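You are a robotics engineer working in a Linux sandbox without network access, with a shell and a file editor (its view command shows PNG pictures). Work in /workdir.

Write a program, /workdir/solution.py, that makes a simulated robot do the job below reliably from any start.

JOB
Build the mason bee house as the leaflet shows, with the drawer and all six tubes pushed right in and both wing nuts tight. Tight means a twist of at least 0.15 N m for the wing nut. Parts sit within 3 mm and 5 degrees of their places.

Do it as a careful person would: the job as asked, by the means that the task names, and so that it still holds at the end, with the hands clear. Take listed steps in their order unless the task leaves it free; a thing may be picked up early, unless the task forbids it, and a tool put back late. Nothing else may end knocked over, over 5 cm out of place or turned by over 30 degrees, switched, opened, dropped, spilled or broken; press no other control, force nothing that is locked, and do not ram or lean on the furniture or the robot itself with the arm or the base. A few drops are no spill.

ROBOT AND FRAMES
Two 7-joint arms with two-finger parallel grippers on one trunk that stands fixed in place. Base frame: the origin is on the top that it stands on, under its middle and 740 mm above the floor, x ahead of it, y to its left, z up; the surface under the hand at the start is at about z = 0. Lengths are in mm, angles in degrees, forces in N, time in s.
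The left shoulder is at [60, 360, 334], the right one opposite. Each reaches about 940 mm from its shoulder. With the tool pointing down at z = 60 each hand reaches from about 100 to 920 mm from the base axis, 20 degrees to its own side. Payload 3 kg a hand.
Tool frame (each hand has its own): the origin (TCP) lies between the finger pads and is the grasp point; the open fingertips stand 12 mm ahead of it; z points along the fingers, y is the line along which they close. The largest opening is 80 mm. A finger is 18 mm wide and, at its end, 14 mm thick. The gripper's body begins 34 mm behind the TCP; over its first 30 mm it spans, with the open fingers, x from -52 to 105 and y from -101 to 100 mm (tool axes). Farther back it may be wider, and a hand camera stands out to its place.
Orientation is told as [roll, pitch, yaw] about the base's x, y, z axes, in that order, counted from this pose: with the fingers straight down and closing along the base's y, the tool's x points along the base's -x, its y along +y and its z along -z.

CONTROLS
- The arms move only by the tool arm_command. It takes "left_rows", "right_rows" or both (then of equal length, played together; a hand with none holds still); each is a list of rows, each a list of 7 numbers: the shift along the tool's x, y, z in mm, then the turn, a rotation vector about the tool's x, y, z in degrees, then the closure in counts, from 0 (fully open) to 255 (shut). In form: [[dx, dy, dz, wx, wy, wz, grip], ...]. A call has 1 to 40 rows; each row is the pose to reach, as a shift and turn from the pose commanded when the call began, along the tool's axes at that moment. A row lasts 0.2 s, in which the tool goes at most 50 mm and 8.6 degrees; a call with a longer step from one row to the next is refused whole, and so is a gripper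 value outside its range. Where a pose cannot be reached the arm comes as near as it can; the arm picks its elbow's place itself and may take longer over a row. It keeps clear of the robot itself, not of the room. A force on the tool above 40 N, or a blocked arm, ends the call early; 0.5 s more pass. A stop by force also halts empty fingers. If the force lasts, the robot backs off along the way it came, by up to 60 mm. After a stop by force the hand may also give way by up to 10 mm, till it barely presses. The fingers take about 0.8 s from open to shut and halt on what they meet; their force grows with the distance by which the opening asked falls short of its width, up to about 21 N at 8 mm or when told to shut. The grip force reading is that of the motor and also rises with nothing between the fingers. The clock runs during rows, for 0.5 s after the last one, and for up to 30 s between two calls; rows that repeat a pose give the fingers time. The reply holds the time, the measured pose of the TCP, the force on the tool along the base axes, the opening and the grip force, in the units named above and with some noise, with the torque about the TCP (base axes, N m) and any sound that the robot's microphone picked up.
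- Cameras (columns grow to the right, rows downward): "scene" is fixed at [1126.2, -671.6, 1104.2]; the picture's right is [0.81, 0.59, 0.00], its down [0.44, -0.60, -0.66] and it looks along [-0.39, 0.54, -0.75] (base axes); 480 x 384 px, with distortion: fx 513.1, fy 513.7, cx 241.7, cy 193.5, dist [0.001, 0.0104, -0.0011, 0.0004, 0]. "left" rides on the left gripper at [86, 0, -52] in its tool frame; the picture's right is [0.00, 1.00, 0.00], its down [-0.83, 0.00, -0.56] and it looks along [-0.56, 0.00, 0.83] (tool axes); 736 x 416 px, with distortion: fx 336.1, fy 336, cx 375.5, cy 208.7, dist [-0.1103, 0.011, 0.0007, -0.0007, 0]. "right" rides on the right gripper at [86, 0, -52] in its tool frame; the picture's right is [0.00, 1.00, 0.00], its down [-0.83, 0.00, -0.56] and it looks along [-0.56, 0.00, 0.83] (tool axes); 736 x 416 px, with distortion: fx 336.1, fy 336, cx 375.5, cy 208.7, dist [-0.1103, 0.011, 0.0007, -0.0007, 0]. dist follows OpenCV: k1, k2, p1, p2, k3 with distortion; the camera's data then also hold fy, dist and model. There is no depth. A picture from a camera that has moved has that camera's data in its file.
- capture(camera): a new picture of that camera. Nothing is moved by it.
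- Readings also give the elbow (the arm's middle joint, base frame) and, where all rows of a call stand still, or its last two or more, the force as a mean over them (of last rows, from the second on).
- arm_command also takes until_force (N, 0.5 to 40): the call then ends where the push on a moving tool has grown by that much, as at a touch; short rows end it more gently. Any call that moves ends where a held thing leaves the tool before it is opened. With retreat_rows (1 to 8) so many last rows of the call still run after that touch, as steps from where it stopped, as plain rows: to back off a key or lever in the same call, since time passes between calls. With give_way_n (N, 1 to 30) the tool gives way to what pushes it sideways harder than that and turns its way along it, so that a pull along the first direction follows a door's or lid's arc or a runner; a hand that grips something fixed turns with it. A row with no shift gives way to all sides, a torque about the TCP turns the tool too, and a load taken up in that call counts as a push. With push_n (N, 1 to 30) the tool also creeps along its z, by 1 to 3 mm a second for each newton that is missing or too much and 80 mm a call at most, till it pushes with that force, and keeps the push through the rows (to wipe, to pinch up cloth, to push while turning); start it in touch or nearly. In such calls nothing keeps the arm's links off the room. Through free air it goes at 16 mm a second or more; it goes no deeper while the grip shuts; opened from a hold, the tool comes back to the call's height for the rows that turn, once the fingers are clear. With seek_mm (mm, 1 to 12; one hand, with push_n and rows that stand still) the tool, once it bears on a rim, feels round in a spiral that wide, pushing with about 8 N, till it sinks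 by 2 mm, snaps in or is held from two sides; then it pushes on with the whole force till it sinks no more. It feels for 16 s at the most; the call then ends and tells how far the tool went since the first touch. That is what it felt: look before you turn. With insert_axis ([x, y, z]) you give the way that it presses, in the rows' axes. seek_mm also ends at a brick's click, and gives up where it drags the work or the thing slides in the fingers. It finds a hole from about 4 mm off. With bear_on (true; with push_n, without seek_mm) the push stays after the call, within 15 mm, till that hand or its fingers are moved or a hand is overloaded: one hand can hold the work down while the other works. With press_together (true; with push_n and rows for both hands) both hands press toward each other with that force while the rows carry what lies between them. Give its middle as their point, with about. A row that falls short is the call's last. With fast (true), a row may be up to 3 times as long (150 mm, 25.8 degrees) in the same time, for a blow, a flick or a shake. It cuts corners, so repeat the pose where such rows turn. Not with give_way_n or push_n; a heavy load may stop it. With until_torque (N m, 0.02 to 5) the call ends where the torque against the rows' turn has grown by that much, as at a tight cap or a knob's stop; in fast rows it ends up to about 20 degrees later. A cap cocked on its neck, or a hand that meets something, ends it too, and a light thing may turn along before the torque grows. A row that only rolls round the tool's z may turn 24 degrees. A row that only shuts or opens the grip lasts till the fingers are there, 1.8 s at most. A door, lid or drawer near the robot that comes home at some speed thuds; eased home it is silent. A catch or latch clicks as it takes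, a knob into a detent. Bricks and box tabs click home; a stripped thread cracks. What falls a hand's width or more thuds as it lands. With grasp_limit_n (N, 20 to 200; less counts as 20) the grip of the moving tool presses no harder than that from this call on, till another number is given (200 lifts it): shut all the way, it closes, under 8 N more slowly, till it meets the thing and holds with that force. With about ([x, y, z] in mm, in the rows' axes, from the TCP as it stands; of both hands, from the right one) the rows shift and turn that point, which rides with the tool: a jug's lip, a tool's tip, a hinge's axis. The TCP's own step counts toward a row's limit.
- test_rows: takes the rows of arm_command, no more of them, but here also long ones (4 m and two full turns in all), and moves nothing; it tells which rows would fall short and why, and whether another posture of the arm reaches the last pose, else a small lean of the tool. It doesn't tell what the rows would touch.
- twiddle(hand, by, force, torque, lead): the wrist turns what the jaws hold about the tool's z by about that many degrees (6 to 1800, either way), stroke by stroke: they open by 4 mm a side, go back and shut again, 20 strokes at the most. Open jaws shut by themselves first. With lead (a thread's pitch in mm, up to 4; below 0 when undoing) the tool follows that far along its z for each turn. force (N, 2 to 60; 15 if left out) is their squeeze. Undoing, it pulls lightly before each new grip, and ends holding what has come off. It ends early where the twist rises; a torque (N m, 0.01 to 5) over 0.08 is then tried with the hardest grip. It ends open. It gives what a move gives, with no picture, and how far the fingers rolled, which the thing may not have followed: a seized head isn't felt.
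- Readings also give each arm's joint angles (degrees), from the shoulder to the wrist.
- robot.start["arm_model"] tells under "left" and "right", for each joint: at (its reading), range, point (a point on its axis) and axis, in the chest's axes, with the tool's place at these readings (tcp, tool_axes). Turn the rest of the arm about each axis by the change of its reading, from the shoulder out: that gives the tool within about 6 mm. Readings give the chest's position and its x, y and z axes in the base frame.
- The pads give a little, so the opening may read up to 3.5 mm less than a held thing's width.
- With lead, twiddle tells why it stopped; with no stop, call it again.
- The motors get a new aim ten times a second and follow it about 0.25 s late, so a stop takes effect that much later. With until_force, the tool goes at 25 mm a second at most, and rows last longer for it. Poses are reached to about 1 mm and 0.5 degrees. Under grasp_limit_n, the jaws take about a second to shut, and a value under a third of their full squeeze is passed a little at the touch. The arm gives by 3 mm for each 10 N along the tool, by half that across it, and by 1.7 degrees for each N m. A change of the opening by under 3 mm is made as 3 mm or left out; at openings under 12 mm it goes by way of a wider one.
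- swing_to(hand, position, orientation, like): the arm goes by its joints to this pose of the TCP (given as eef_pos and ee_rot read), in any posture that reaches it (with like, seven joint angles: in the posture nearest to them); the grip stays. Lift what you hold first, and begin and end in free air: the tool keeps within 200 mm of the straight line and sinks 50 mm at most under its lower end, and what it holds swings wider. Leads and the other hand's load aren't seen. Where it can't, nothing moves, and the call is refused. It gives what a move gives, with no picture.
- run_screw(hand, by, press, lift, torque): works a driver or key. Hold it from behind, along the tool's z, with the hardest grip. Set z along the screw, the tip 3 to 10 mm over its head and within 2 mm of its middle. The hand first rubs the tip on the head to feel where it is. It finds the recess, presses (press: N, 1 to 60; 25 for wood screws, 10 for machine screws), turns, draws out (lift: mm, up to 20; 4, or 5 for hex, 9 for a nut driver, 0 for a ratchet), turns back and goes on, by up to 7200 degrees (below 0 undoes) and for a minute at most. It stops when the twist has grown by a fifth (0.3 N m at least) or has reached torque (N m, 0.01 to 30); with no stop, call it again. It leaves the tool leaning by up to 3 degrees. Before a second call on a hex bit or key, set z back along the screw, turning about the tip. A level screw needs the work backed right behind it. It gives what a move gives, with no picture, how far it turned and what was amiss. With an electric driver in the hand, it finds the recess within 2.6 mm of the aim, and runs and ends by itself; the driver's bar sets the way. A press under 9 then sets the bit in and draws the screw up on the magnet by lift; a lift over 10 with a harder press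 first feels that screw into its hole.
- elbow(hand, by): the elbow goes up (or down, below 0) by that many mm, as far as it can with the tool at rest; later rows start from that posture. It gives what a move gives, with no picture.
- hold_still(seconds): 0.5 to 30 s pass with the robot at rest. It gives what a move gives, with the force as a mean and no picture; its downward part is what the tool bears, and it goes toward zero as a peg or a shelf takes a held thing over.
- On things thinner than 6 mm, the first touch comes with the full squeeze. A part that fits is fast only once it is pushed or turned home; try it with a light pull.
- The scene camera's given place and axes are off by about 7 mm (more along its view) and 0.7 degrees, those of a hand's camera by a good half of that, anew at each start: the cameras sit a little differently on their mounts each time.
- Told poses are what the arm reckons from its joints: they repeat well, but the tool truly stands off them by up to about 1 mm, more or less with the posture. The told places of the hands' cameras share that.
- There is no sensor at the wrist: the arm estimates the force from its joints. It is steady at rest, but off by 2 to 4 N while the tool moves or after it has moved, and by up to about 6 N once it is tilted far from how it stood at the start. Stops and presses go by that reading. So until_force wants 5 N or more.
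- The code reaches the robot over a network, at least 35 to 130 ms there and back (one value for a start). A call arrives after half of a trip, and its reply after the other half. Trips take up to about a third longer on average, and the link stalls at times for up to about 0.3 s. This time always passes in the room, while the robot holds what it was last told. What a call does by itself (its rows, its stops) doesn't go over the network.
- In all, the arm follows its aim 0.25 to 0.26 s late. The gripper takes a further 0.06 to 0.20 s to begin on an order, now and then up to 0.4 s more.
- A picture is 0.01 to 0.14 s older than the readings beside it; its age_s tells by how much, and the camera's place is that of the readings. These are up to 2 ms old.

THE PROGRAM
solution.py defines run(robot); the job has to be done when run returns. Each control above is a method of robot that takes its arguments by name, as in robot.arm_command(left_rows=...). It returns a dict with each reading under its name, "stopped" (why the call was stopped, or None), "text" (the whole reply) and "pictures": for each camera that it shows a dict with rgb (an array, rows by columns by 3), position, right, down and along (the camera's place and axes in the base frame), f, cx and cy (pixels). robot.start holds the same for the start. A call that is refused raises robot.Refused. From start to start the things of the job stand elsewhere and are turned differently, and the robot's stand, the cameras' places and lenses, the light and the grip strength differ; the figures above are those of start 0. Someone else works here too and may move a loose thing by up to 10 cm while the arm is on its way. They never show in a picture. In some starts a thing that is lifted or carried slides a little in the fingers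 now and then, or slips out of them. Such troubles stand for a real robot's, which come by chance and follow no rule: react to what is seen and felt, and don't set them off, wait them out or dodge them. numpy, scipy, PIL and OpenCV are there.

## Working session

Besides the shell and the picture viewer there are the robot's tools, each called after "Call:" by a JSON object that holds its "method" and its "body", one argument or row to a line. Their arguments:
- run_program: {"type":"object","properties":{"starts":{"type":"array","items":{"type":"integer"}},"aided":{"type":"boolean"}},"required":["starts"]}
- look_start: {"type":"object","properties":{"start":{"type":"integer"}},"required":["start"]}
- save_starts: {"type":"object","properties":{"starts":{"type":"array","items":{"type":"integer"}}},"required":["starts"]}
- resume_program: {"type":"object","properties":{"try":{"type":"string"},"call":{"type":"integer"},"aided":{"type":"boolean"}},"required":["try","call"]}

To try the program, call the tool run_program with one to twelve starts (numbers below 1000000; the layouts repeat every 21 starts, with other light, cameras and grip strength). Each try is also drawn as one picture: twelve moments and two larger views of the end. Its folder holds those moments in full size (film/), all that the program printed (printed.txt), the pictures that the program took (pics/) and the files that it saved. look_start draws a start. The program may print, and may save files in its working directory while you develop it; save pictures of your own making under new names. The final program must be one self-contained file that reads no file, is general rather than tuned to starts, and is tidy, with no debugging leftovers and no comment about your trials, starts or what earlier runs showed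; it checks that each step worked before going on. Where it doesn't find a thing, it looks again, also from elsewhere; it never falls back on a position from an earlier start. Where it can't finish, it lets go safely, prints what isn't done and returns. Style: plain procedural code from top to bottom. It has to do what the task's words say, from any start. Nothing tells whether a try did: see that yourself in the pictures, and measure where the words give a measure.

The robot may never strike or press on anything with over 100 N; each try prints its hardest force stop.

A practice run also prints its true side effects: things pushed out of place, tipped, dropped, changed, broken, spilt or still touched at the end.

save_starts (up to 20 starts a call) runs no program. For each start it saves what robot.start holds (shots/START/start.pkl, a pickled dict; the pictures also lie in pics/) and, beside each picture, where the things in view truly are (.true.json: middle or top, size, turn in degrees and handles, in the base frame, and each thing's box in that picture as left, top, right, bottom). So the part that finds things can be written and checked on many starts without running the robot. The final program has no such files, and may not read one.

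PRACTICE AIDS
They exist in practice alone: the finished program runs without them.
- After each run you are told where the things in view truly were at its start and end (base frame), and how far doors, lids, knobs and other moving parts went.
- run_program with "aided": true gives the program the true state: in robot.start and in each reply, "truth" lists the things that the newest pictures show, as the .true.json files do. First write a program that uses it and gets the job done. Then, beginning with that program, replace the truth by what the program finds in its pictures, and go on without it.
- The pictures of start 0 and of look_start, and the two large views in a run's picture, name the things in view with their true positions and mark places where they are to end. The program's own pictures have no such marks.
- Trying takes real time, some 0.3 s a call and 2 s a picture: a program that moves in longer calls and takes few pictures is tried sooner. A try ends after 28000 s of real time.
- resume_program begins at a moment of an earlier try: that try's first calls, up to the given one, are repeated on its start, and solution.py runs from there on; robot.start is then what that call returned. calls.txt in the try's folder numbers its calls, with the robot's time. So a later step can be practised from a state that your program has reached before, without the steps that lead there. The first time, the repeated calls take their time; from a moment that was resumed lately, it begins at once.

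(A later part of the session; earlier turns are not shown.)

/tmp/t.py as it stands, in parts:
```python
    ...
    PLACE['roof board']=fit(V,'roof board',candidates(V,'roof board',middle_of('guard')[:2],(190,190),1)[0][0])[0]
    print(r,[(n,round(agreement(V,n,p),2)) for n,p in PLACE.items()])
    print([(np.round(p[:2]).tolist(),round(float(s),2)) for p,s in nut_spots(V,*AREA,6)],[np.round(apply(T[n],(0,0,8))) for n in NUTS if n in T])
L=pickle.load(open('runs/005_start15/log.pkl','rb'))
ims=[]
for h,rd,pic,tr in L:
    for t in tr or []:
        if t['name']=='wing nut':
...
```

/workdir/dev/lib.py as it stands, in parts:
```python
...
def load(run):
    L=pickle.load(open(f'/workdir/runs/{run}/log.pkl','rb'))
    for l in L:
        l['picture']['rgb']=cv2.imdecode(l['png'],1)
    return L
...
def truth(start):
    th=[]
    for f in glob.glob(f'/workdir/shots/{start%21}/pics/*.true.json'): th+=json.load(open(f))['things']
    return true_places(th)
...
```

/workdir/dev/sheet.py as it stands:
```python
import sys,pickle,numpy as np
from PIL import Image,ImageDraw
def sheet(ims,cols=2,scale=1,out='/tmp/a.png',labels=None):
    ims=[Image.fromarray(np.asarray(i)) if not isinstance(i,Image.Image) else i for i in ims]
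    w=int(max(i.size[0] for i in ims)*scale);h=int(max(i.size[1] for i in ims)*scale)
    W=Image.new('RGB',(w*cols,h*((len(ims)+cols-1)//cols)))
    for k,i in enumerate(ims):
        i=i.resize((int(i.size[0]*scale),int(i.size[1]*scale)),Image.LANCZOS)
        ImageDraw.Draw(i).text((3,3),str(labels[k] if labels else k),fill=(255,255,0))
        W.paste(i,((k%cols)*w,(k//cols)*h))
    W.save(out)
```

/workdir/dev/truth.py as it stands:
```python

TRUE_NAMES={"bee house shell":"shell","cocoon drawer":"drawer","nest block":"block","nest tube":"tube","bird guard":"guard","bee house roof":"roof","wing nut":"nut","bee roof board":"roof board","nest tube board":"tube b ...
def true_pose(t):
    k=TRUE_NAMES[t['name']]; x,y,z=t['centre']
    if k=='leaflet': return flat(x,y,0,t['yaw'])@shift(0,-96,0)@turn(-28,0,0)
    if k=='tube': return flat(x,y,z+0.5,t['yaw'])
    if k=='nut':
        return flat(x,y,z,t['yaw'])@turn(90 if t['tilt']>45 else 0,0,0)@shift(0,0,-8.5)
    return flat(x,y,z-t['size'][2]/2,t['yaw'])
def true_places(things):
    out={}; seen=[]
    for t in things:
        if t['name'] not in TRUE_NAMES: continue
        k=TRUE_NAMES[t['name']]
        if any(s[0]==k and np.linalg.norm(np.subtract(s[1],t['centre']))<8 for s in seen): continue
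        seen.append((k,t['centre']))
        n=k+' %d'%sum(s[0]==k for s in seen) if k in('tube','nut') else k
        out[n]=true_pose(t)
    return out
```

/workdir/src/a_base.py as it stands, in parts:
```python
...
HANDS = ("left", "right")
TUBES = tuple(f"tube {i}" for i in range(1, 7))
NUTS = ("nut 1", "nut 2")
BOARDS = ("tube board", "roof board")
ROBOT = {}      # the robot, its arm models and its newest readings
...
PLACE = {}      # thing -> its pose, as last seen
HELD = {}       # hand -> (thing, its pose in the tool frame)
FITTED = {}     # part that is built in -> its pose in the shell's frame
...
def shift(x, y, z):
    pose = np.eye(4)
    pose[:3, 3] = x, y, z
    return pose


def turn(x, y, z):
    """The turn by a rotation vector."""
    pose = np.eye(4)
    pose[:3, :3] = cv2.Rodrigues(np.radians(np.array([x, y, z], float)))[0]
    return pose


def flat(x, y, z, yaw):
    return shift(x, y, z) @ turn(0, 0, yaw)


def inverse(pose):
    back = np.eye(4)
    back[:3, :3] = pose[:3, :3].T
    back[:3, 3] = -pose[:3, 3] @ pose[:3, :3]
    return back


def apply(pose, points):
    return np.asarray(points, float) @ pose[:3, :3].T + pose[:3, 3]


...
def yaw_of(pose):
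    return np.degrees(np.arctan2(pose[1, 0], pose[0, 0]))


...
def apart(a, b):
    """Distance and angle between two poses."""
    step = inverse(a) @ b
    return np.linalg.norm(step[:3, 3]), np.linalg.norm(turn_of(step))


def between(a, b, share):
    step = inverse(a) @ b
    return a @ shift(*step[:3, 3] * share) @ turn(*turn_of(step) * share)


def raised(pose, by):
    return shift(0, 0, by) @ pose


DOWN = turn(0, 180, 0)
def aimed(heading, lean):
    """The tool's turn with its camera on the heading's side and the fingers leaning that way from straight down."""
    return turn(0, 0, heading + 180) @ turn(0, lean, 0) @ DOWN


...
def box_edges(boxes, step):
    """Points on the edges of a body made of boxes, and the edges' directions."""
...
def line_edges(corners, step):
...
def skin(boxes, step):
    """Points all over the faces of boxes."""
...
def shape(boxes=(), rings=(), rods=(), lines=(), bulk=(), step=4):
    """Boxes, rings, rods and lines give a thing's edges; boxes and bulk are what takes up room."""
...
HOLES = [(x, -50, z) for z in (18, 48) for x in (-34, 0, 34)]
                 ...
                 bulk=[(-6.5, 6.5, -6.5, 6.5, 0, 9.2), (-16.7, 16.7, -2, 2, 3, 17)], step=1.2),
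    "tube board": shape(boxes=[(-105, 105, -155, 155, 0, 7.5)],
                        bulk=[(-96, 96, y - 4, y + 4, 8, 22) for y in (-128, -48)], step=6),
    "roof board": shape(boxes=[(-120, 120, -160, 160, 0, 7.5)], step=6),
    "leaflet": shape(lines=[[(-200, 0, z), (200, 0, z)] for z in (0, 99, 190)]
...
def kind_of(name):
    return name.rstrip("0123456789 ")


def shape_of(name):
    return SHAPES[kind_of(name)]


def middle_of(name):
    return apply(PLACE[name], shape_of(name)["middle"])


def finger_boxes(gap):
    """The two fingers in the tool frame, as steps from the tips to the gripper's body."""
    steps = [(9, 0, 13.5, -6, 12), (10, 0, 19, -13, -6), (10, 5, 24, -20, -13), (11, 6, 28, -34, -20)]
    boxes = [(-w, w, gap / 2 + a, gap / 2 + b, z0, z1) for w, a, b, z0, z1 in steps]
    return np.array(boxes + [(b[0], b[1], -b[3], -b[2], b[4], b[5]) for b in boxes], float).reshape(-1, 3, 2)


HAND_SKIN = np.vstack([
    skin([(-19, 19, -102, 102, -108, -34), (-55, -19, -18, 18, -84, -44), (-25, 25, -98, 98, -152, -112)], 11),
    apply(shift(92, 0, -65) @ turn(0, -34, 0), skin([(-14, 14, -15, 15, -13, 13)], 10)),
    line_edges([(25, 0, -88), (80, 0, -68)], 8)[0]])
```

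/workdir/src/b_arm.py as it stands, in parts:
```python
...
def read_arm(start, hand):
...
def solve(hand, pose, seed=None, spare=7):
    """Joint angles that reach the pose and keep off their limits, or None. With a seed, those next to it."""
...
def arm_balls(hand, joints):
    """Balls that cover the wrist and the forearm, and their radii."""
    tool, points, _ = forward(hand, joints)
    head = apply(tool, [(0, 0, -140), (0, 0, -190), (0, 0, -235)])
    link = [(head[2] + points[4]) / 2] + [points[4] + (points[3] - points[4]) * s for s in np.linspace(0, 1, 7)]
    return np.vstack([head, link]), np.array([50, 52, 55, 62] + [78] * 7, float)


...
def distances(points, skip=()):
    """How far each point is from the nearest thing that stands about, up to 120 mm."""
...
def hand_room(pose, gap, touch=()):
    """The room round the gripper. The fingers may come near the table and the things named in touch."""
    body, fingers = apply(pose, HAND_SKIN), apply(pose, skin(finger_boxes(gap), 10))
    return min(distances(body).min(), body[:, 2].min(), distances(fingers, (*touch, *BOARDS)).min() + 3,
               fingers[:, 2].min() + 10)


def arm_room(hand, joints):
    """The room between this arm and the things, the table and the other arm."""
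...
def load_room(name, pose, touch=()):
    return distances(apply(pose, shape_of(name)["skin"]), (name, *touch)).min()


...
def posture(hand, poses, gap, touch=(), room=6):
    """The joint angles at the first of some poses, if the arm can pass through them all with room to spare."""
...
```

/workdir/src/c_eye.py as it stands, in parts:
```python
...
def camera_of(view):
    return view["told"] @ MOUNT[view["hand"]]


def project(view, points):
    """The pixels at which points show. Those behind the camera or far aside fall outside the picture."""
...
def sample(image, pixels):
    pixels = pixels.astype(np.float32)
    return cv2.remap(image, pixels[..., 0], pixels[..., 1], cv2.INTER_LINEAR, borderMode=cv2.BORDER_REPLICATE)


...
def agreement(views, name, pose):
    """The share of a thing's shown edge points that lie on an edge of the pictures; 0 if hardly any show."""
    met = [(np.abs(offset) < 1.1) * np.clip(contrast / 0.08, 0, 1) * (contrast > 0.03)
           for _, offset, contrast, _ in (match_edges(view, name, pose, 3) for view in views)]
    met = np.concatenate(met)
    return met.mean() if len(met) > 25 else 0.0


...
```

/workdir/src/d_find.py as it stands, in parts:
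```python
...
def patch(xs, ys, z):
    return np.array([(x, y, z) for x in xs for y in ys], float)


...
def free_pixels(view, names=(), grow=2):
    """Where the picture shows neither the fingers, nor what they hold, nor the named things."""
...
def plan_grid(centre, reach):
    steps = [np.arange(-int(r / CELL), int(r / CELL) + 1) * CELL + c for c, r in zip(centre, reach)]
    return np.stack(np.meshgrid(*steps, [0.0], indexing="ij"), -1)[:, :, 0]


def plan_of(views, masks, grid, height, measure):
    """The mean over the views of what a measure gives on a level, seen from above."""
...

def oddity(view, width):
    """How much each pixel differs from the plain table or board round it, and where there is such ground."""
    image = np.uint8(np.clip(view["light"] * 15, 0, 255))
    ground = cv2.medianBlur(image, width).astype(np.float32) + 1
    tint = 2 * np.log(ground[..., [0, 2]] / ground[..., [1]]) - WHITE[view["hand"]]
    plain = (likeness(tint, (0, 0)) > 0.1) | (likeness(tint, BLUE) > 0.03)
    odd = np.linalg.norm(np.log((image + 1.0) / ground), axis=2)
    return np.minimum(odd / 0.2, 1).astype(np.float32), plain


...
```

View /tmp/a.png

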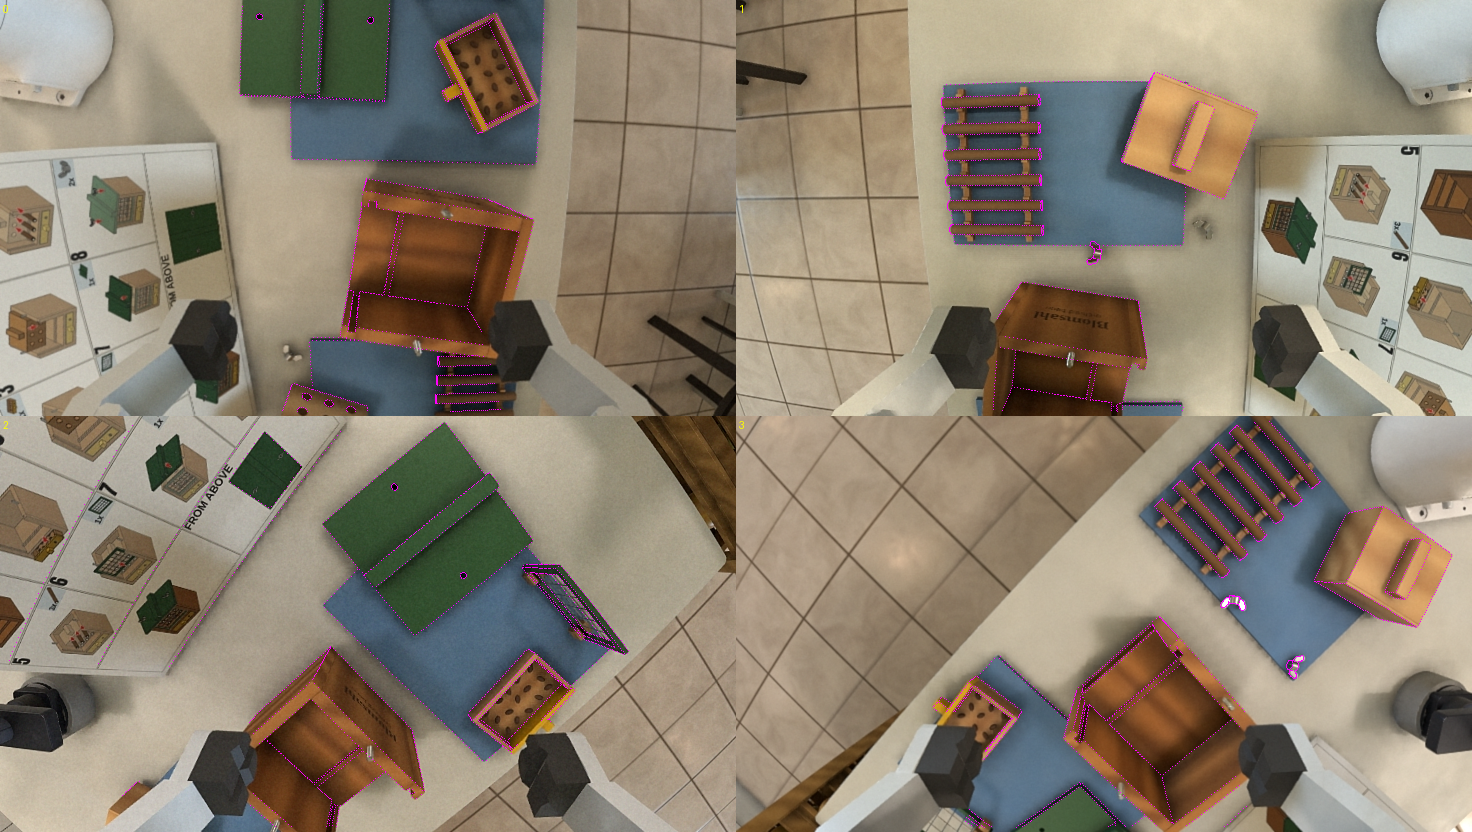

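```bash
cd /workdir; python3 - <<'EOF'
s=open('src/d_find.py').read()
s=s[:s.index('def oddity')]+'''def clutter(view, mask):
    """Where the picture has sharp edges of all directions close together, apart from those of the boards."""
    mask = mask.copy()
    for name in BOARDS:
        rims = apply(PLACE[name], box_edges(shape_of(name)["boxes"], 2)[0])
        for x, y in project(view, rims).astype(int):
            cv2.circle(mask, (x, y), 2, 0, -1)
    a, b = (cv2.Sobel(np.log(view["light"]), cv2.CV_32F, *axis) / 2 for axis in ((1, 0), (0, 1)))
    size = np.sqrt((a * a + b * b).sum(2)) + 1e-6
    weight = mask * np.clip((size - 0.06) / 0.2, 0, 1) / size ** 2
    width = view["focus"][0] * 7 / camera_of(view)[2, 3]
    xx, xy, yy = (cv2.GaussianBlur(part.sum(2) * weight, (0, 0), width) for part in (a * a, a * b, b * b))
    return (xx + yy - np.hypot(xx - yy, 2 * xy)) * width / 6


def nut_spots(views, centre, reach, count):
    """Places where something small lies on the table or a board, the most striking first."""
    grid = plan_grid(centre, reach)
    masks = [free_pixels(view, [n for n in PLACE if n not in BOARDS + NUTS], 3) for view in views]
    for view, mask in zip(views, masks):
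        view["clutter"] = clutter(view, mask)
    score = plan_of(views, masks, grid, 10, lambda v, pixels: np.sqrt(sample(v["clutter"], pixels).clip(0))[..., None])
    score = cv2.GaussianBlur(score, (0, 0), 1)
    rack = apply(inverse(PLACE["tube board"]), grid)
    score[(np.abs(rack[..., 0]) < 104) & (np.abs(rack[..., 1] + 88) < 58)] = 0
    spots = []
    for _ in range(count):
        i, j = np.unravel_index(score.argmax(), score.shape)
        spots.append((grid[i, j], score[i, j]))
        score[np.linalg.norm(grid - grid[i, j], axis=2) < 24] = 0
    return spots
'''
open('src/d_find.py','w').write(s)
t=open('/tmp/t.py').read()
t=t.replace("    print(r,[(n,round(agreement(V,n,p),2)) for n,p in PLACE.items()])\n","").replace("<230","<330").replace("for t in tr or []:","for t in (tr or []):")
t=t[:t.index('L=pickle')]
open('/tmp/t.py','w').write(t)
EOF
python3 /tmp/t.py
```

```text
[([362.0, -92.0], 0.61), ([510.0, -58.0], 0.6), ([570.0, -535.0], 0.47), ([330.0, -535.0], 0.46), ([60.0, -280.0], 0.4), ([450.0, -538.0], 0.38)] [array([508., -59.,   7.])]
[([320.0, -152.0], 0.67), ([228.0, -68.0], 0.65), ([800.0, 410.0], 0.52), ([485.0, 520.0], 0.43), ([655.0, -405.0], 0.43), ([735.0, -400.0], 0.42)] [array([ 322., -153.,   15.]), array([230., -67.,  15.])]
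[([480.0, 558.0], 0.56), ([418.0, -180.0], 0.54), ([512.0, 560.0], 0.51), ([475.0, -145.0], 0.46), ([60.0, -275.0], 0.42), ([298.0, 558.0], 0.4)] [array([ 475., -144.,    7.]), array([ 418., -174.,   15.])]
[([445.0, -95.0], 0.68), ([525.0, -58.0], 0.59), ([570.0, -535.0], 0.45), ([330.0, -532.0], 0.43), ([60.0, 275.0], 0.38), ([542.0, 438.0], 0.38)] [array([527., -56.,   7.]), array([443., -94.,  15.])]
```

```bash
cd /workdir; python3 - <<'EOF'
s=open('src/a_base.py').read()
s=s.replace('''    "tube board": shape(boxes=[(-105, 105, -155, 155, 0, 7.5)],
                        bulk=[(-96, 96, y - 4, y + 4, 8, 22) for y in (-128, -48)], step=6),
''','''    "rack": shape(bulk=[(-96, 96, y - 4, y + 4, 8, 22) for y in (-128, -48)]),
    "tube board": shape(boxes=[(-105, 105, -155, 155, 0, 7.5)], step=6),
''')
open('src/a_base.py','w').write(s)
EOF
cat > src/e_plan.py <<'EOF'


# ---------------------------------------------------------------- planning

BLOCK_HOME = shift(0, 19.3, 47)
HOMES = {"drawer": shift(0, -52.5, 10), "block": BLOCK_HOME, "guard": shift(0, -71.7, 47), "roof": shift(0, 0, 135)}
TUBE_HOMES = [shift(x, -15, z) for x, _, z in HOLES]      # in the block's frame, the lower row first

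# kind -> its width between the pads, the opening to come with, and the tool's poses in its frame
GRASPS = {
    "shell": (12, 34, [shift(x, 76.5, 118) @ aimed(h, 0) for x in (0, 15, -15) for h in (0, 180)]),
    "drawer": (25.5, 35, [shift(0, -35.7, 25) @ aimed(h, 0) for h in (0, 180)]),
    "block": (17.8, 38, [shift(0, 0, 80) @ aimed(h, 0) for h in (-90, 90)]),
    "guard": (6, 26, [shift(0, 0, 84) @ aimed(h, 0) for h in (0, 180)]),
    "roof": (20, 40, [shift(0, 0, 24) @ aimed(h, 0) for h in (-90, 90)]),
    "tube": (13, 19, [shift(0, -54, 2.5) @ aimed(90, lean) for lean in (40, 33, 26)]),
}
STEADYING = [shift(x, 55, 128) @ aimed(-90, lean) @ turn(0, 0, spin)
             for lean, spin in ((15, 180), (0, 180), (15, 0), (0, 0)) for x in (-68, 68)]

# kind -> where it is brought to and where it is let go, as shifts from its home
WAYS = {"drawer": ((0, -94, 2.5), (0, -27, 1)), "block": ((0, 0, 105), (0, 0, 0)), "guard": ((0, 0, 105), (0, 0, 0)),
        "roof": ((0, 0, 40), (0, 0, 0)), "tube": ((0, -110, 0), (0, -37, 0))}
# kind -> the point that is pushed on, and the leans of the tool that can do it
PUSHES = {"drawer": ((0, -48.5, 13), (35, 25, 45)), "tube": ((0, -60, 0), (58, 65))}
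FINGER_EDGE = shift(9, 0, 12)


def put_shell(pose):
    PLACE["shell"] = pose
    for name, local in FITTED.items():
        PLACE[name] = pose @ local


def hands_for(name):
    """The hands, the one whose shoulder is nearer to the thing first."""
    return sorted(HANDS, key=lambda hand: np.linalg.norm(ROBOT[hand]["points"][0] - middle_of(name)))


def stances(name):
    """The poses that the thing may be taken to have, as it looks the same in all."""
    pose = PLACE[name]
    if kind_of(name) != "tube":
        return [pose]
    way = pose[:3, 1]
    level = flat(*pose[:3, 3], np.degrees(np.arctan2(-way[0], way[1]))) @ turn(np.degrees(np.arcsin(way[2])), 0, 0)
    return [level, level @ turn(0, 0, 180)]


def can_take(hand, name, pose, opening):
    return posture(hand, [raised(pose, 55), pose], opening, (name,), 3) is not None


def can_bring(hand, name, grasp, home):
    """Whether the hand can take the part along its way into the house."""
    kind = kind_of(name)
    way = [PLACE["shell"] @ home @ shift(*step) for step in WAYS[kind]]
    stood = PLACE.pop(name)
    fine = (min(load_room(name, pose, ("shell", *FITTED, *BOARDS)) for pose in way) > 7
            and posture(hand, [pose @ grasp for pose in way], GRASPS[kind][1], room=3) is not None)
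    PLACE[name] = stood
    return fine


def plan_part(name, home):
    """A hand, the part's pose and a grasp with which it can be both taken and built in, or None."""
    _, opening, grasps = GRASPS[kind_of(name)]
    for hand in hands_for(name):
        for grasp in grasps:
            for pose in stances(name):
                if can_take(hand, name, pose @ grasp, opening) and can_bring(hand, name, grasp, home):
                    return hand, pose, grasp
    return None


def plan_push(name, home, hands=HANDS):
    """A hand, and its pose when its shut fingers have pushed the part home, or None."""
    kind = kind_of(name)
    point, leans = PUSHES[kind]
    end = PLACE["shell"] @ home @ shift(*point)
    stood = PLACE.pop(name)
    plans = ((hand, end @ aimed(90, lean) @ inverse(FINGER_EDGE)) for lean in leans for hand in hands)
    back = shift(*end[:3, 1] * (WAYS[kind][1][1] - 15))
    plan = next(((hand, pose) for hand, pose in plans if posture(hand, [back @ pose, pose], 0, room=3) is not None), None)
    PLACE[name] = stood
    return plan


def drawer_goes_in():
    return bool(plan_part("drawer", HOMES["drawer"]) and plan_push("drawer", HOMES["drawer"]))


def rest_goes_in():
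    """Whether all the parts after the drawer can be built in, with the shell standing as it does."""
    places, fitted = dict(PLACE), dict(FITTED)
    loose = [name for name in TUBES if name not in FITTED]
    parts = [("drawer", HOMES["drawer"]), ("block", BLOCK_HOME)]
    parts += [(loose[k], BLOCK_HOME @ TUBE_HOMES[i]) for k, i in ((0, 0), (-1, 2))]
    fine = True
    for name, home in parts + [("guard", HOMES["guard"]), ("roof", HOMES["roof"])]:
        if fine and name != "drawer" and name not in FITTED:
            plan = plan_part(name, home)
            fine = bool(plan and (name not in TUBES or plan_push(name, home, plan[:1])))
        FITTED.setdefault(name, home)
        put_shell(PLACE["shell"])
    PLACE.update(places)
    FITTED.clear()
    FITTED.update(fitted)
    return fine


def work_area():
    """The frame of the tube board, and the corners of the rectangle in it that holds both boards."""
    frame = PLACE["tube board"]
    corners = np.vstack([apply(inverse(frame) @ PLACE[name], shape_of(name)["points"]) for name in BOARDS])
    return frame, corners[:, :2].min(0), corners[:, :2].max(0)


def shell_places():
    """Poses on the bare table between the boards where the shell has room, the roomier and nearer ones first."""
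    frame, low, high = work_area()
    foot = line_edges([(-75, -82.5, 7), (75, -82.5, 7), (75, 82.5, 7), (-75, 82.5, 7), (-75, -82.5, 7)], 12)[0]
    foot = np.vstack([foot, patch(range(-50, 51, 25), range(-50, 51, 25), 7)])
    found = []
    for x, y, _ in patch(np.arange(low[0] + 75, high[0] - 75, 15), np.arange(low[1] + 60, high[1] - 70, 20), 0):
        middle = apply(frame, (x, y, 7))
        if distances(middle[None], ("shell", *FITTED))[0] < 80:
            continue
        for yaw in range(0, 360, 15):
            pose = flat(*middle[:2], 0, yaw_of(frame) + yaw)
            room = distances(apply(pose, foot), ("shell", *FITTED)).min()
            if room > 8:
                moved, turned = apart(PLACE["shell"], pose)
                found.append((moved + 0.3 * turned - 4 * min(room, 30), pose))
    return [pose for _, pose in sorted(found, key=lambda entry: entry[0])]


def plan_shell_move(goal):
    """A hand, a grasp and a height at which the shell can be taken to a pose, or None."""
    start = PLACE["shell"]
    _, opening, grasps = GRASPS["shell"]
    way = [between(start, goal, share) for share in np.linspace(0, 1, 9)]
    for lift in (7, 16, 30, 45, 105):
        if min(load_room("shell", raised(pose, lift), FITTED) for pose in way) >= min(6, lift - 2):
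            break
    else:
        return None
    for grasp in grasps:
        for hand in hands_for("shell"):
            tools = [raised(start @ grasp, 55)] + [raised(pose, lift) @ grasp for pose in way] + [goal @ grasp]
            stood = PLACE.pop("shell")
            fine = posture(hand, tools, opening) is not None
            PLACE["shell"] = stood
            if fine:
                return hand, grasp, lift
    return None


def plan_shell(*needs):
    """A pose of the shell that meets the needs, and how to get it there (None if it stands there), or None."""
    start = PLACE["shell"]
    if all(need() for need in needs):
        return start, None
    for goal in shell_places():
        put_shell(goal)
        fine = all(need() for need in needs)
        put_shell(start)
        move = fine and plan_shell_move(goal)
        if move:
            return goal, move
    return None
EOF
cat >> dev/lib.py <<'EOF'
def setup(start):
    st=pickle.load(open(f'/workdir/shots/{start}/start.pkl','rb'))
    ROBOT['now']=dict(st); PLACE.clear(); FITTED.clear(); HELD.clear()
    for h,s in zip(HANDS,(1,-1)):
        ROBOT[h]=read_arm(st,h); ROBOT['now'][h+'_joint angles']=solve(h,shift(440,400*s,400)@DOWN)
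    PLACE.update(truth(start))
EOF
python3 - <<'EOF'
exec(open('/workdir/dev/lib.py').read())
for s in range(21):
    T=truth(s); print(s,[n for n in ('shell','drawer','block','guard','roof','leaflet')+TUBES+NUTS+BOARDS if n not in T],end='; ')
EOF
```

```text
0 []; 1 ['leaflet', 'nut 2']; 2 ['leaflet']; 3 []; 4 []; 5 ['leaflet']; 6 ['leaflet']; 7 ['leaflet']; 8 []; 9 ['leaflet']; 10 []; 11 []; 12 ['leaflet']; 13 []; 14 ['leaflet', 'nut 2']; 15 ['leaflet']; 16 []; 17 []; 18 ['tube board']; 19 ['leaflet']; 20 []; 
```

```bash
cd /workdir; cat >> dev/lib.py <<'EOF'
    PLACE.setdefault('leaflet',flat(280,0,0,90)@RECLINED)
    if 'tube board' not in PLACE:
        c=np.mean([middle_of(n) for n in TUBES],0); PLACE['tube board']=flat(*c[:2],0,yaw_of(PLACE['tube 1']))@shift(0,88,0)
    PLACE['rack']=PLACE['tube board']
EOF
cat > dev/o_plan.py <<'EOF'
exec(open('/workdir/dev/lib.py').read())
for s in map(int,sys.argv[1:]):
    setup(s); t=time.time(); S=PLACE['shell']
    out=f"{s} ({S[0,3]:.0f},{S[1,3]:.0f},{yaw_of(S):.0f}) n={len(shell_places())}"
    def d(p): return f"({p[0][0,3]:.0f},{p[0][1,3]:.0f},{yaw_of(p[0]):.0f}) {p[1] and (p[1][0],p[1][2])}" if p else 'NONE'
    p=plan_shell(drawer_goes_in); out+=' drawer: '+d(p)+' %.0fs'%(time.time()-t)
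    if p: put_shell(p[0])
    FITTED['drawer']=HOMES['drawer']; put_shell(PLACE['shell']); t=time.time()
    p=plan_shell(rest_goes_in); out+=' rest: '+d(p)+' %.0fs'%(time.time()-t)
    print(out,flush=True)
EOF
(timeout 550 python3 dev/o_plan.py $(seq 0 10) > /tmp/o1 2>&1 &  timeout 550 python3 dev/o_plan.py $(seq 11 20) > /tmp/o2 2>&1; wait); cat /tmp/o1 /tmp/o2
```

```text
0 (527,12,-100) n=770 drawer: (545,15,-105) ('left', 7) 2s rest: (545,15,-15) ('right', 7) 2s
1 (542,73,-100) n=524 drawer: (542,73,-100) None 1s rest: (640,50,-75) ('right', 7) 22s
2 (483,-67,94) n=740 drawer: (483,-67,94) None 1s rest: (485,-85,75) ('left', 7) 1s
3 (476,63,79) n=722 drawer: (476,63,79) None 1s rest: (461,65,45) ('left', 7) 9s
4 (522,69,96) n=740 drawer: (522,69,96) None 1s rest: (465,65,30) ('left', 7) 57s
5 (468,43,-105) n=892 drawer: (460,50,75) ('right', 16) 5s rest: (460,65,30) ('left', 7) 20s
6 (499,-98,98) n=934 drawer: (499,-98,98) None 1s rest: (493,-85,75) ('left', 7) 2s
7 (469,-31,84) n=410 drawer: (469,-31,84) None 1s rest: NONE 14s
8 (504,-30,-73) n=948 drawer: (504,-30,-73) None 1s rest: NONE 24s
9 (479,-21,77) n=574 drawer: (479,-21,77) None 1s rest: (485,-20,-0) ('left', 30) 1s
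10 (478,-36,93) n=410 drawer: (478,-36,93) None 1s rest: (485,-35,15) ('left', 7) 2s
11 (526,54,-24) n=712 drawer: NONE 15s rest: (460,65,30) ('left', 7) 60s
12 (475,60,90) n=450 drawer: (475,60,90) None 1s rest: (460,65,45) ('left', 16) 12s
13 (519,51,84) n=766 drawer: (519,51,84) None 1s rest: (460,65,30) ('left', 7) 44s
14 (492,62,-154) n=732 drawer: (485,65,105) ('left', 7) 2s rest: (465,65,30) ('left', 7) 23s
15 (467,-57,7) n=818 drawer: (460,-50,90) ('left', 16) 2s rest: (460,-50,75) ('left', 7) 1s
16 (514,-22,84) n=580 drawer: (514,-22,84) None 1s rest: NONE 15s
17 (520,59,-158) n=734 drawer: (525,65,-105) ('left', 7) 2s rest: (565,95,-90) ('left', 7) 30s
18 (417,-22,43) n=740 drawer: (417,-22,43) None 1s rest: (417,-22,43) None 0s
19 (477,-46,14) n=562 drawer: (485,-50,90) ('left', 7) 2s rest: (485,-50,180) ('left', 7) 2s
20 (523,-35,94) n=634 drawer: (523,-35,94) None 1s rest: (520,-35,-0) ('left', 7) 3s
```

```bash
cd /workdir; cat > dev/o_why.py <<'EOF'
exec(open('/workdir/dev/lib.py').read())
from collections import Counter
def why(hand,poses,gap,touch=(),room=3):
    for k,p in enumerate(poses):
        if hand_room(p,gap,touch)<room:
            body=apply(p,HAND_SKIN); f=apply(p,skin(finger_boxes(gap),10)); keep=dict(PLACE); r=[]
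            for n in keep:
                sk=[m for m in keep if m!=n]
                if distances(body,sk).min()<room or (n not in touch and n not in BOARDS and distances(f,sk).min()+3<room): r.append(n)
            return f'hand{k}:{r}'
    j=None
    for k,p in enumerate(poses):
        j=solve(hand,p,j)
        if j is None: return f'ik{k}'
        if arm_room(hand,j)<5:
            b,r=arm_balls(hand,j)
            return f'arm{k}:'+str([n for n in PLACE if (distances(b,[m for m in PLACE if m!=n])-r).min()<5])
    return 'ok'
if __name__=='__main__':
  for s in map(int,sys.argv[1:]):
    setup(s); print('==',s,{n:(int(p[0,3]),int(p[1,3]),int(yaw_of(p))) for n,p in PLACE.items() if n not in TUBES[1:5]})
    PLACE.pop('shell')
    for n in ('drawer','block','tube 1','tube 6','guard','roof'):
        _,o,G=GRASPS[kind_of(n)]
        print(' ',n,[(h[0],why(h,[raised(p@g,55),p@g],o,(n,))) for h in hands_for(n)[:1] for p in stances(n) for g in G]); PLACE.pop(n)
EOF
python3 dev/o_why.py 7 8 16 11
```

```text
== 7 {'shell': (469, -31, 84), 'drawer': (677, 115, -175), 'block': (396, -355, 81), 'tube 1': (633, -355, 90), 'tube 6': (633, -195, 90), 'guard': (613, 306, 176), 'roof': (495, 188, 86), 'nut 1': (507, -152, 122), 'nut 2': (346, -210, -170), 'tube board': (545, -275, 90), 'roof board': (557, 209, 86), 'leaflet': (280, 0, 90), 'rack': (545, -275, 90)}
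  drawer [('l', 'ok'), ('l', 'ok')]
  block [('r', 'ik0'), ('r', 'ik0')]
  tube 1 [('r', 'ok'), ('r', 'ok'), ('r', 'ok'), ('r', 'ik0'), ('r', 'ik0'), ('r', 'ok')]
  tube 6 [('r', 'ik1'), ('r', 'ok'), ('r', 'ok'), ('r', 'ik0'), ('r', 'ik1'), ('r', 'ok')]
  guard [('l', 'ok'), ('l', 'ok')]
  roof [('l', 'ok'), ('l', 'ok')]
== 8 {'shell': (504, -30, -73), 'drawer': (670, 199, -97), 'block': (371, -350, -77), 'tube 1': (633, -355, 90), 'tube 6': (633, -195, 90), 'guard': (578, 313, 177), 'roof': (460, 195, 87), 'nut 1': (483, -173, -44), 'nut 2': (355, -172, -39), 'roof board': (522, 217, 87), 'tube board': (545, -275, 90), 'leaflet': (258, 43, 88), 'rack': (545, -275, 90)}
  drawer [('l', 'ok'), ('l', "hand1:['guard']")]
  block [('r', 'ik0'), ('r', 'ik0')]
  tube 1 [('r', 'ok'), ('r', 'ok'), ('r', 'ok'), ('r', 'ik0'), ('r', 'ik0'), ('r', 'ok')]
  tube 6 [('r', 'ik1'), ('r', 'ok'), ('r', 'ok'), ('r', 'ik0'), ('r', 'ik1'), ('r', 'ok')]
  guard [('l', 'ok'), ('l', 'ok')]
  roof [('l', 'ok'), ('l', 'ok')]
== 16 {'shell': (514, -22, 84), 'drawer': (650, 168, 103), 'block': (379, -349, 10), 'tube 1': (633, -355, 90), 'tube 6': (633, -195, 90), 'guard': (586, 310, 176), 'roof': (466, 193, 86), 'nut 1': (543, -139, 55), 'nut 2': (403, -193, 28), 'tube board': (545, -275, 90), 'roof board': (529, 214, 86), 'leaflet': (282, -2, 83), 'rack': (545, -275, 90)}
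  drawer [('l', 'ok'), ('l', 'ik0')]
  block [('r', 'ik0'), ('r', 'ik0')]
  tube 1 [('r', 'ok'), ('r', 'ok'), ('r', 'ok'), ('r', 'ik0'), ('r', 'ik0'), ('r', 'ok')]
  tube 6 [('r', 'ik1'), ('r', 'ok'), ('r', 'ok'), ('r', 'ik0'), ('r', 'ik1'), ('r', 'ok')]
  guard [('l', 'ok'), ('l', 'ok')]
  roof [('l', 'ok'), ('l', 'ok')]
== 11 {'shell': (526, 54, -24), 'drawer': (667, 278, -169), 'block': (380, -235, 92), 'tube 1': (633, -255, 90), 'tube 6': (633, -95, 90), 'guard': (590, 405, 178), 'roof': (474, 284, 88), 'nut 1': (500, -105, 90), 'nut 2': (430, -105, 90), 'roof board': (536, 307, 88), 'tube board': (545, -175, 90), 'leaflet': (295, -17, 85), 'rack': (545, -175, 90)}
  drawer [('l', "hand1:['guard']"), ('l', "hand1:['guard']")]
  block [('r', 'ok'), ('r', 'ok')]
  tube 1 [('r', 'ok'), ('r', 'ok'), ('r', 'ok'), ('r', 'ik0'), ('r', 'ik1'), ('r', 'ok')]
  tube 6 [('r', 'ik0'), ('r', 'ik1'), ('r', 'ok'), ('r', 'ok'), ('r', 'ok'), ('r', 'ok')]
  guard [('l', 'ok'), ('l', 'ok')]
  roof [('l', 'ok'), ('l', 'ok')]
```

```bash
cd /workdir; python3 - <<'EOF'
exec(open('/workdir/dev/lib.py').read())
setup(7); np.set_printoptions(precision=0,suppress=True,linewidth=160)
A=ROBOT['right']; print(A['range'].tolist()); print(A['points']); print(np.round(A['axes'],1).tolist())
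for p in [shift(396,-355,z)@aimed(h,0) for z in (88,143) for h in (171,-9)]+[shift(371,-350,143)@aimed(13,0),shift(579,-195,25)@aimed(0,40),shift(579,-195,25)@aimed(0,33),shift(579,-95,25)@aimed(0,33)]:
    print(solve('right',p,spare=-30))
EOF
```

```text
[[-164.0, 164.0], [-99.0, 99.0], [-164.0, 164.0], [6.0, 174.0], [-164.0, 164.0], [-33.0, 179.0], [-209.0, 119.0]]
[[  60. -360.  334.]
 [  60. -360.  334.]
 [  15. -362.  647.]
 [  96. -354.  659.]
 [ 467. -319.  533.]
 [ 467. -319.  533.]
 [ 555. -311.  426.]]
[[0.0, 0.0, 1.0], [-0.0, 1.0, 0.0], [-0.1, -0.0, 1.0], [-0.1, 1.0, -0.0], [0.9, 0.1, -0.5], [-0.1, 1.0, 0.0], [0.0, 0.0, -1.0]]
[  0.  -0.   0. 167.   0.  13.  10.]
[   0.   -0.    0.  167.    0.   13. -170.]
[  1. -13.   0. 168.   0.  26.  10.]
[   1.  -13.    0.  168.    0.   26. -170.]
[   1.  -18.    0.  172.    0.   26. -191.]
[  39.   43.  -13.  139.   19.  -37. -166.]
[  42.   40.  -18.  139.   10.  -27. -159.]
[  66.   47.  -37.  131.  -12.  -17. -124.]
```

```bash
cd /workdir; python3 - <<'EOF'
exec(open('/workdir/dev/lib.py').read())
from PIL import Image
ims=[Image.open(f'shots/{s}/pics/000_scene.png').convert('RGB') for s in (7,18,11,39)]
sheet(ims,4,0.8)
EOF
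```

```text
(no output)
```

View /tmp/a.png

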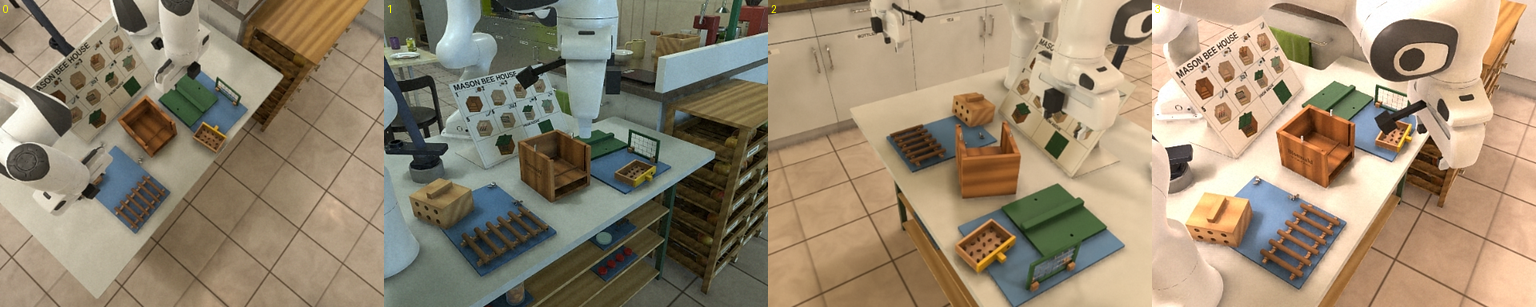

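```bash
cd /workdir; python3 - <<'EOF'
exec(open('/workdir/dev/lib.py').read())
setup(7); PLACE.clear(); PLACE['leaflet']=flat(295,0,0,90)@RECLINED
lim=ROBOT['right']['range']
def margin(h,S):
    m=99
    for home in (TUBE_HOMES[0],TUBE_HOMES[2]):
        T=S@BLOCK_HOME@home
        for p in (T@shift(0,-110,0)@GRASPS['tube'][2][1],T@shift(0,-112,0)@aimed(90,58)@inverse(FINGER_EDGE),T@shift(0,-60,0)@aimed(90,58)@inverse(FINGER_EDGE)):
            q=solve(h,p,spare=0)
            if q is None: return '  .'
            if arm_room(h,q)<5: return '  x'
            lim=ROBOT[h]['range']; m=min(m,(q-lim[:,0]).min(),(lim[:,1]-q).min(),q[3]-40)
    return '%3d'%m
print('          ',*['%4d'%a for a in range(-120,121,15)],sep='')
for x in (470,550,630):
    for y in (-90,-20,60):
        print('%4d %4d  '%(x,y),*[margin('right',flat(x,y,0,a)) for a in range(-120,121,15)])
EOF
```

```text
          -120-105 -90 -75 -60 -45 -30 -15   0  15  30  45  60  75  90 105 120
 470  -90     x   x   x   .   .   .   .  16  22  32  44  51  37  18   .   .   .
 470  -20     x   x   x   x   .   .   .  20  25  34  45  49  31   2   .   .   .
 470   60     x   x   x   x   x   .   .  26  31  38  50  45  20   .   .   .   .
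 550  -90     x   x   x   .   .   .  22  27  35  46  48  28   .   .   .   .   .
 550  -20     x   x   x   x   .   .   0  31  37  48  47  24   .   .   .   .   .
 550   60     x   x   x   x   x   .   .  37  42  52  43  14   .   .   .   .   .
 630  -90    43  36   9   .   .   .  35  40  49  46  21   .   .   .   .   .   .
 630  -20    52  43  34   .   .   .  31  43  51  46  19   .   .   .   .   .   .
 630   60    44  52  47   .   .   .   .  48  51  42  11   .   .   .   .   .   .
```

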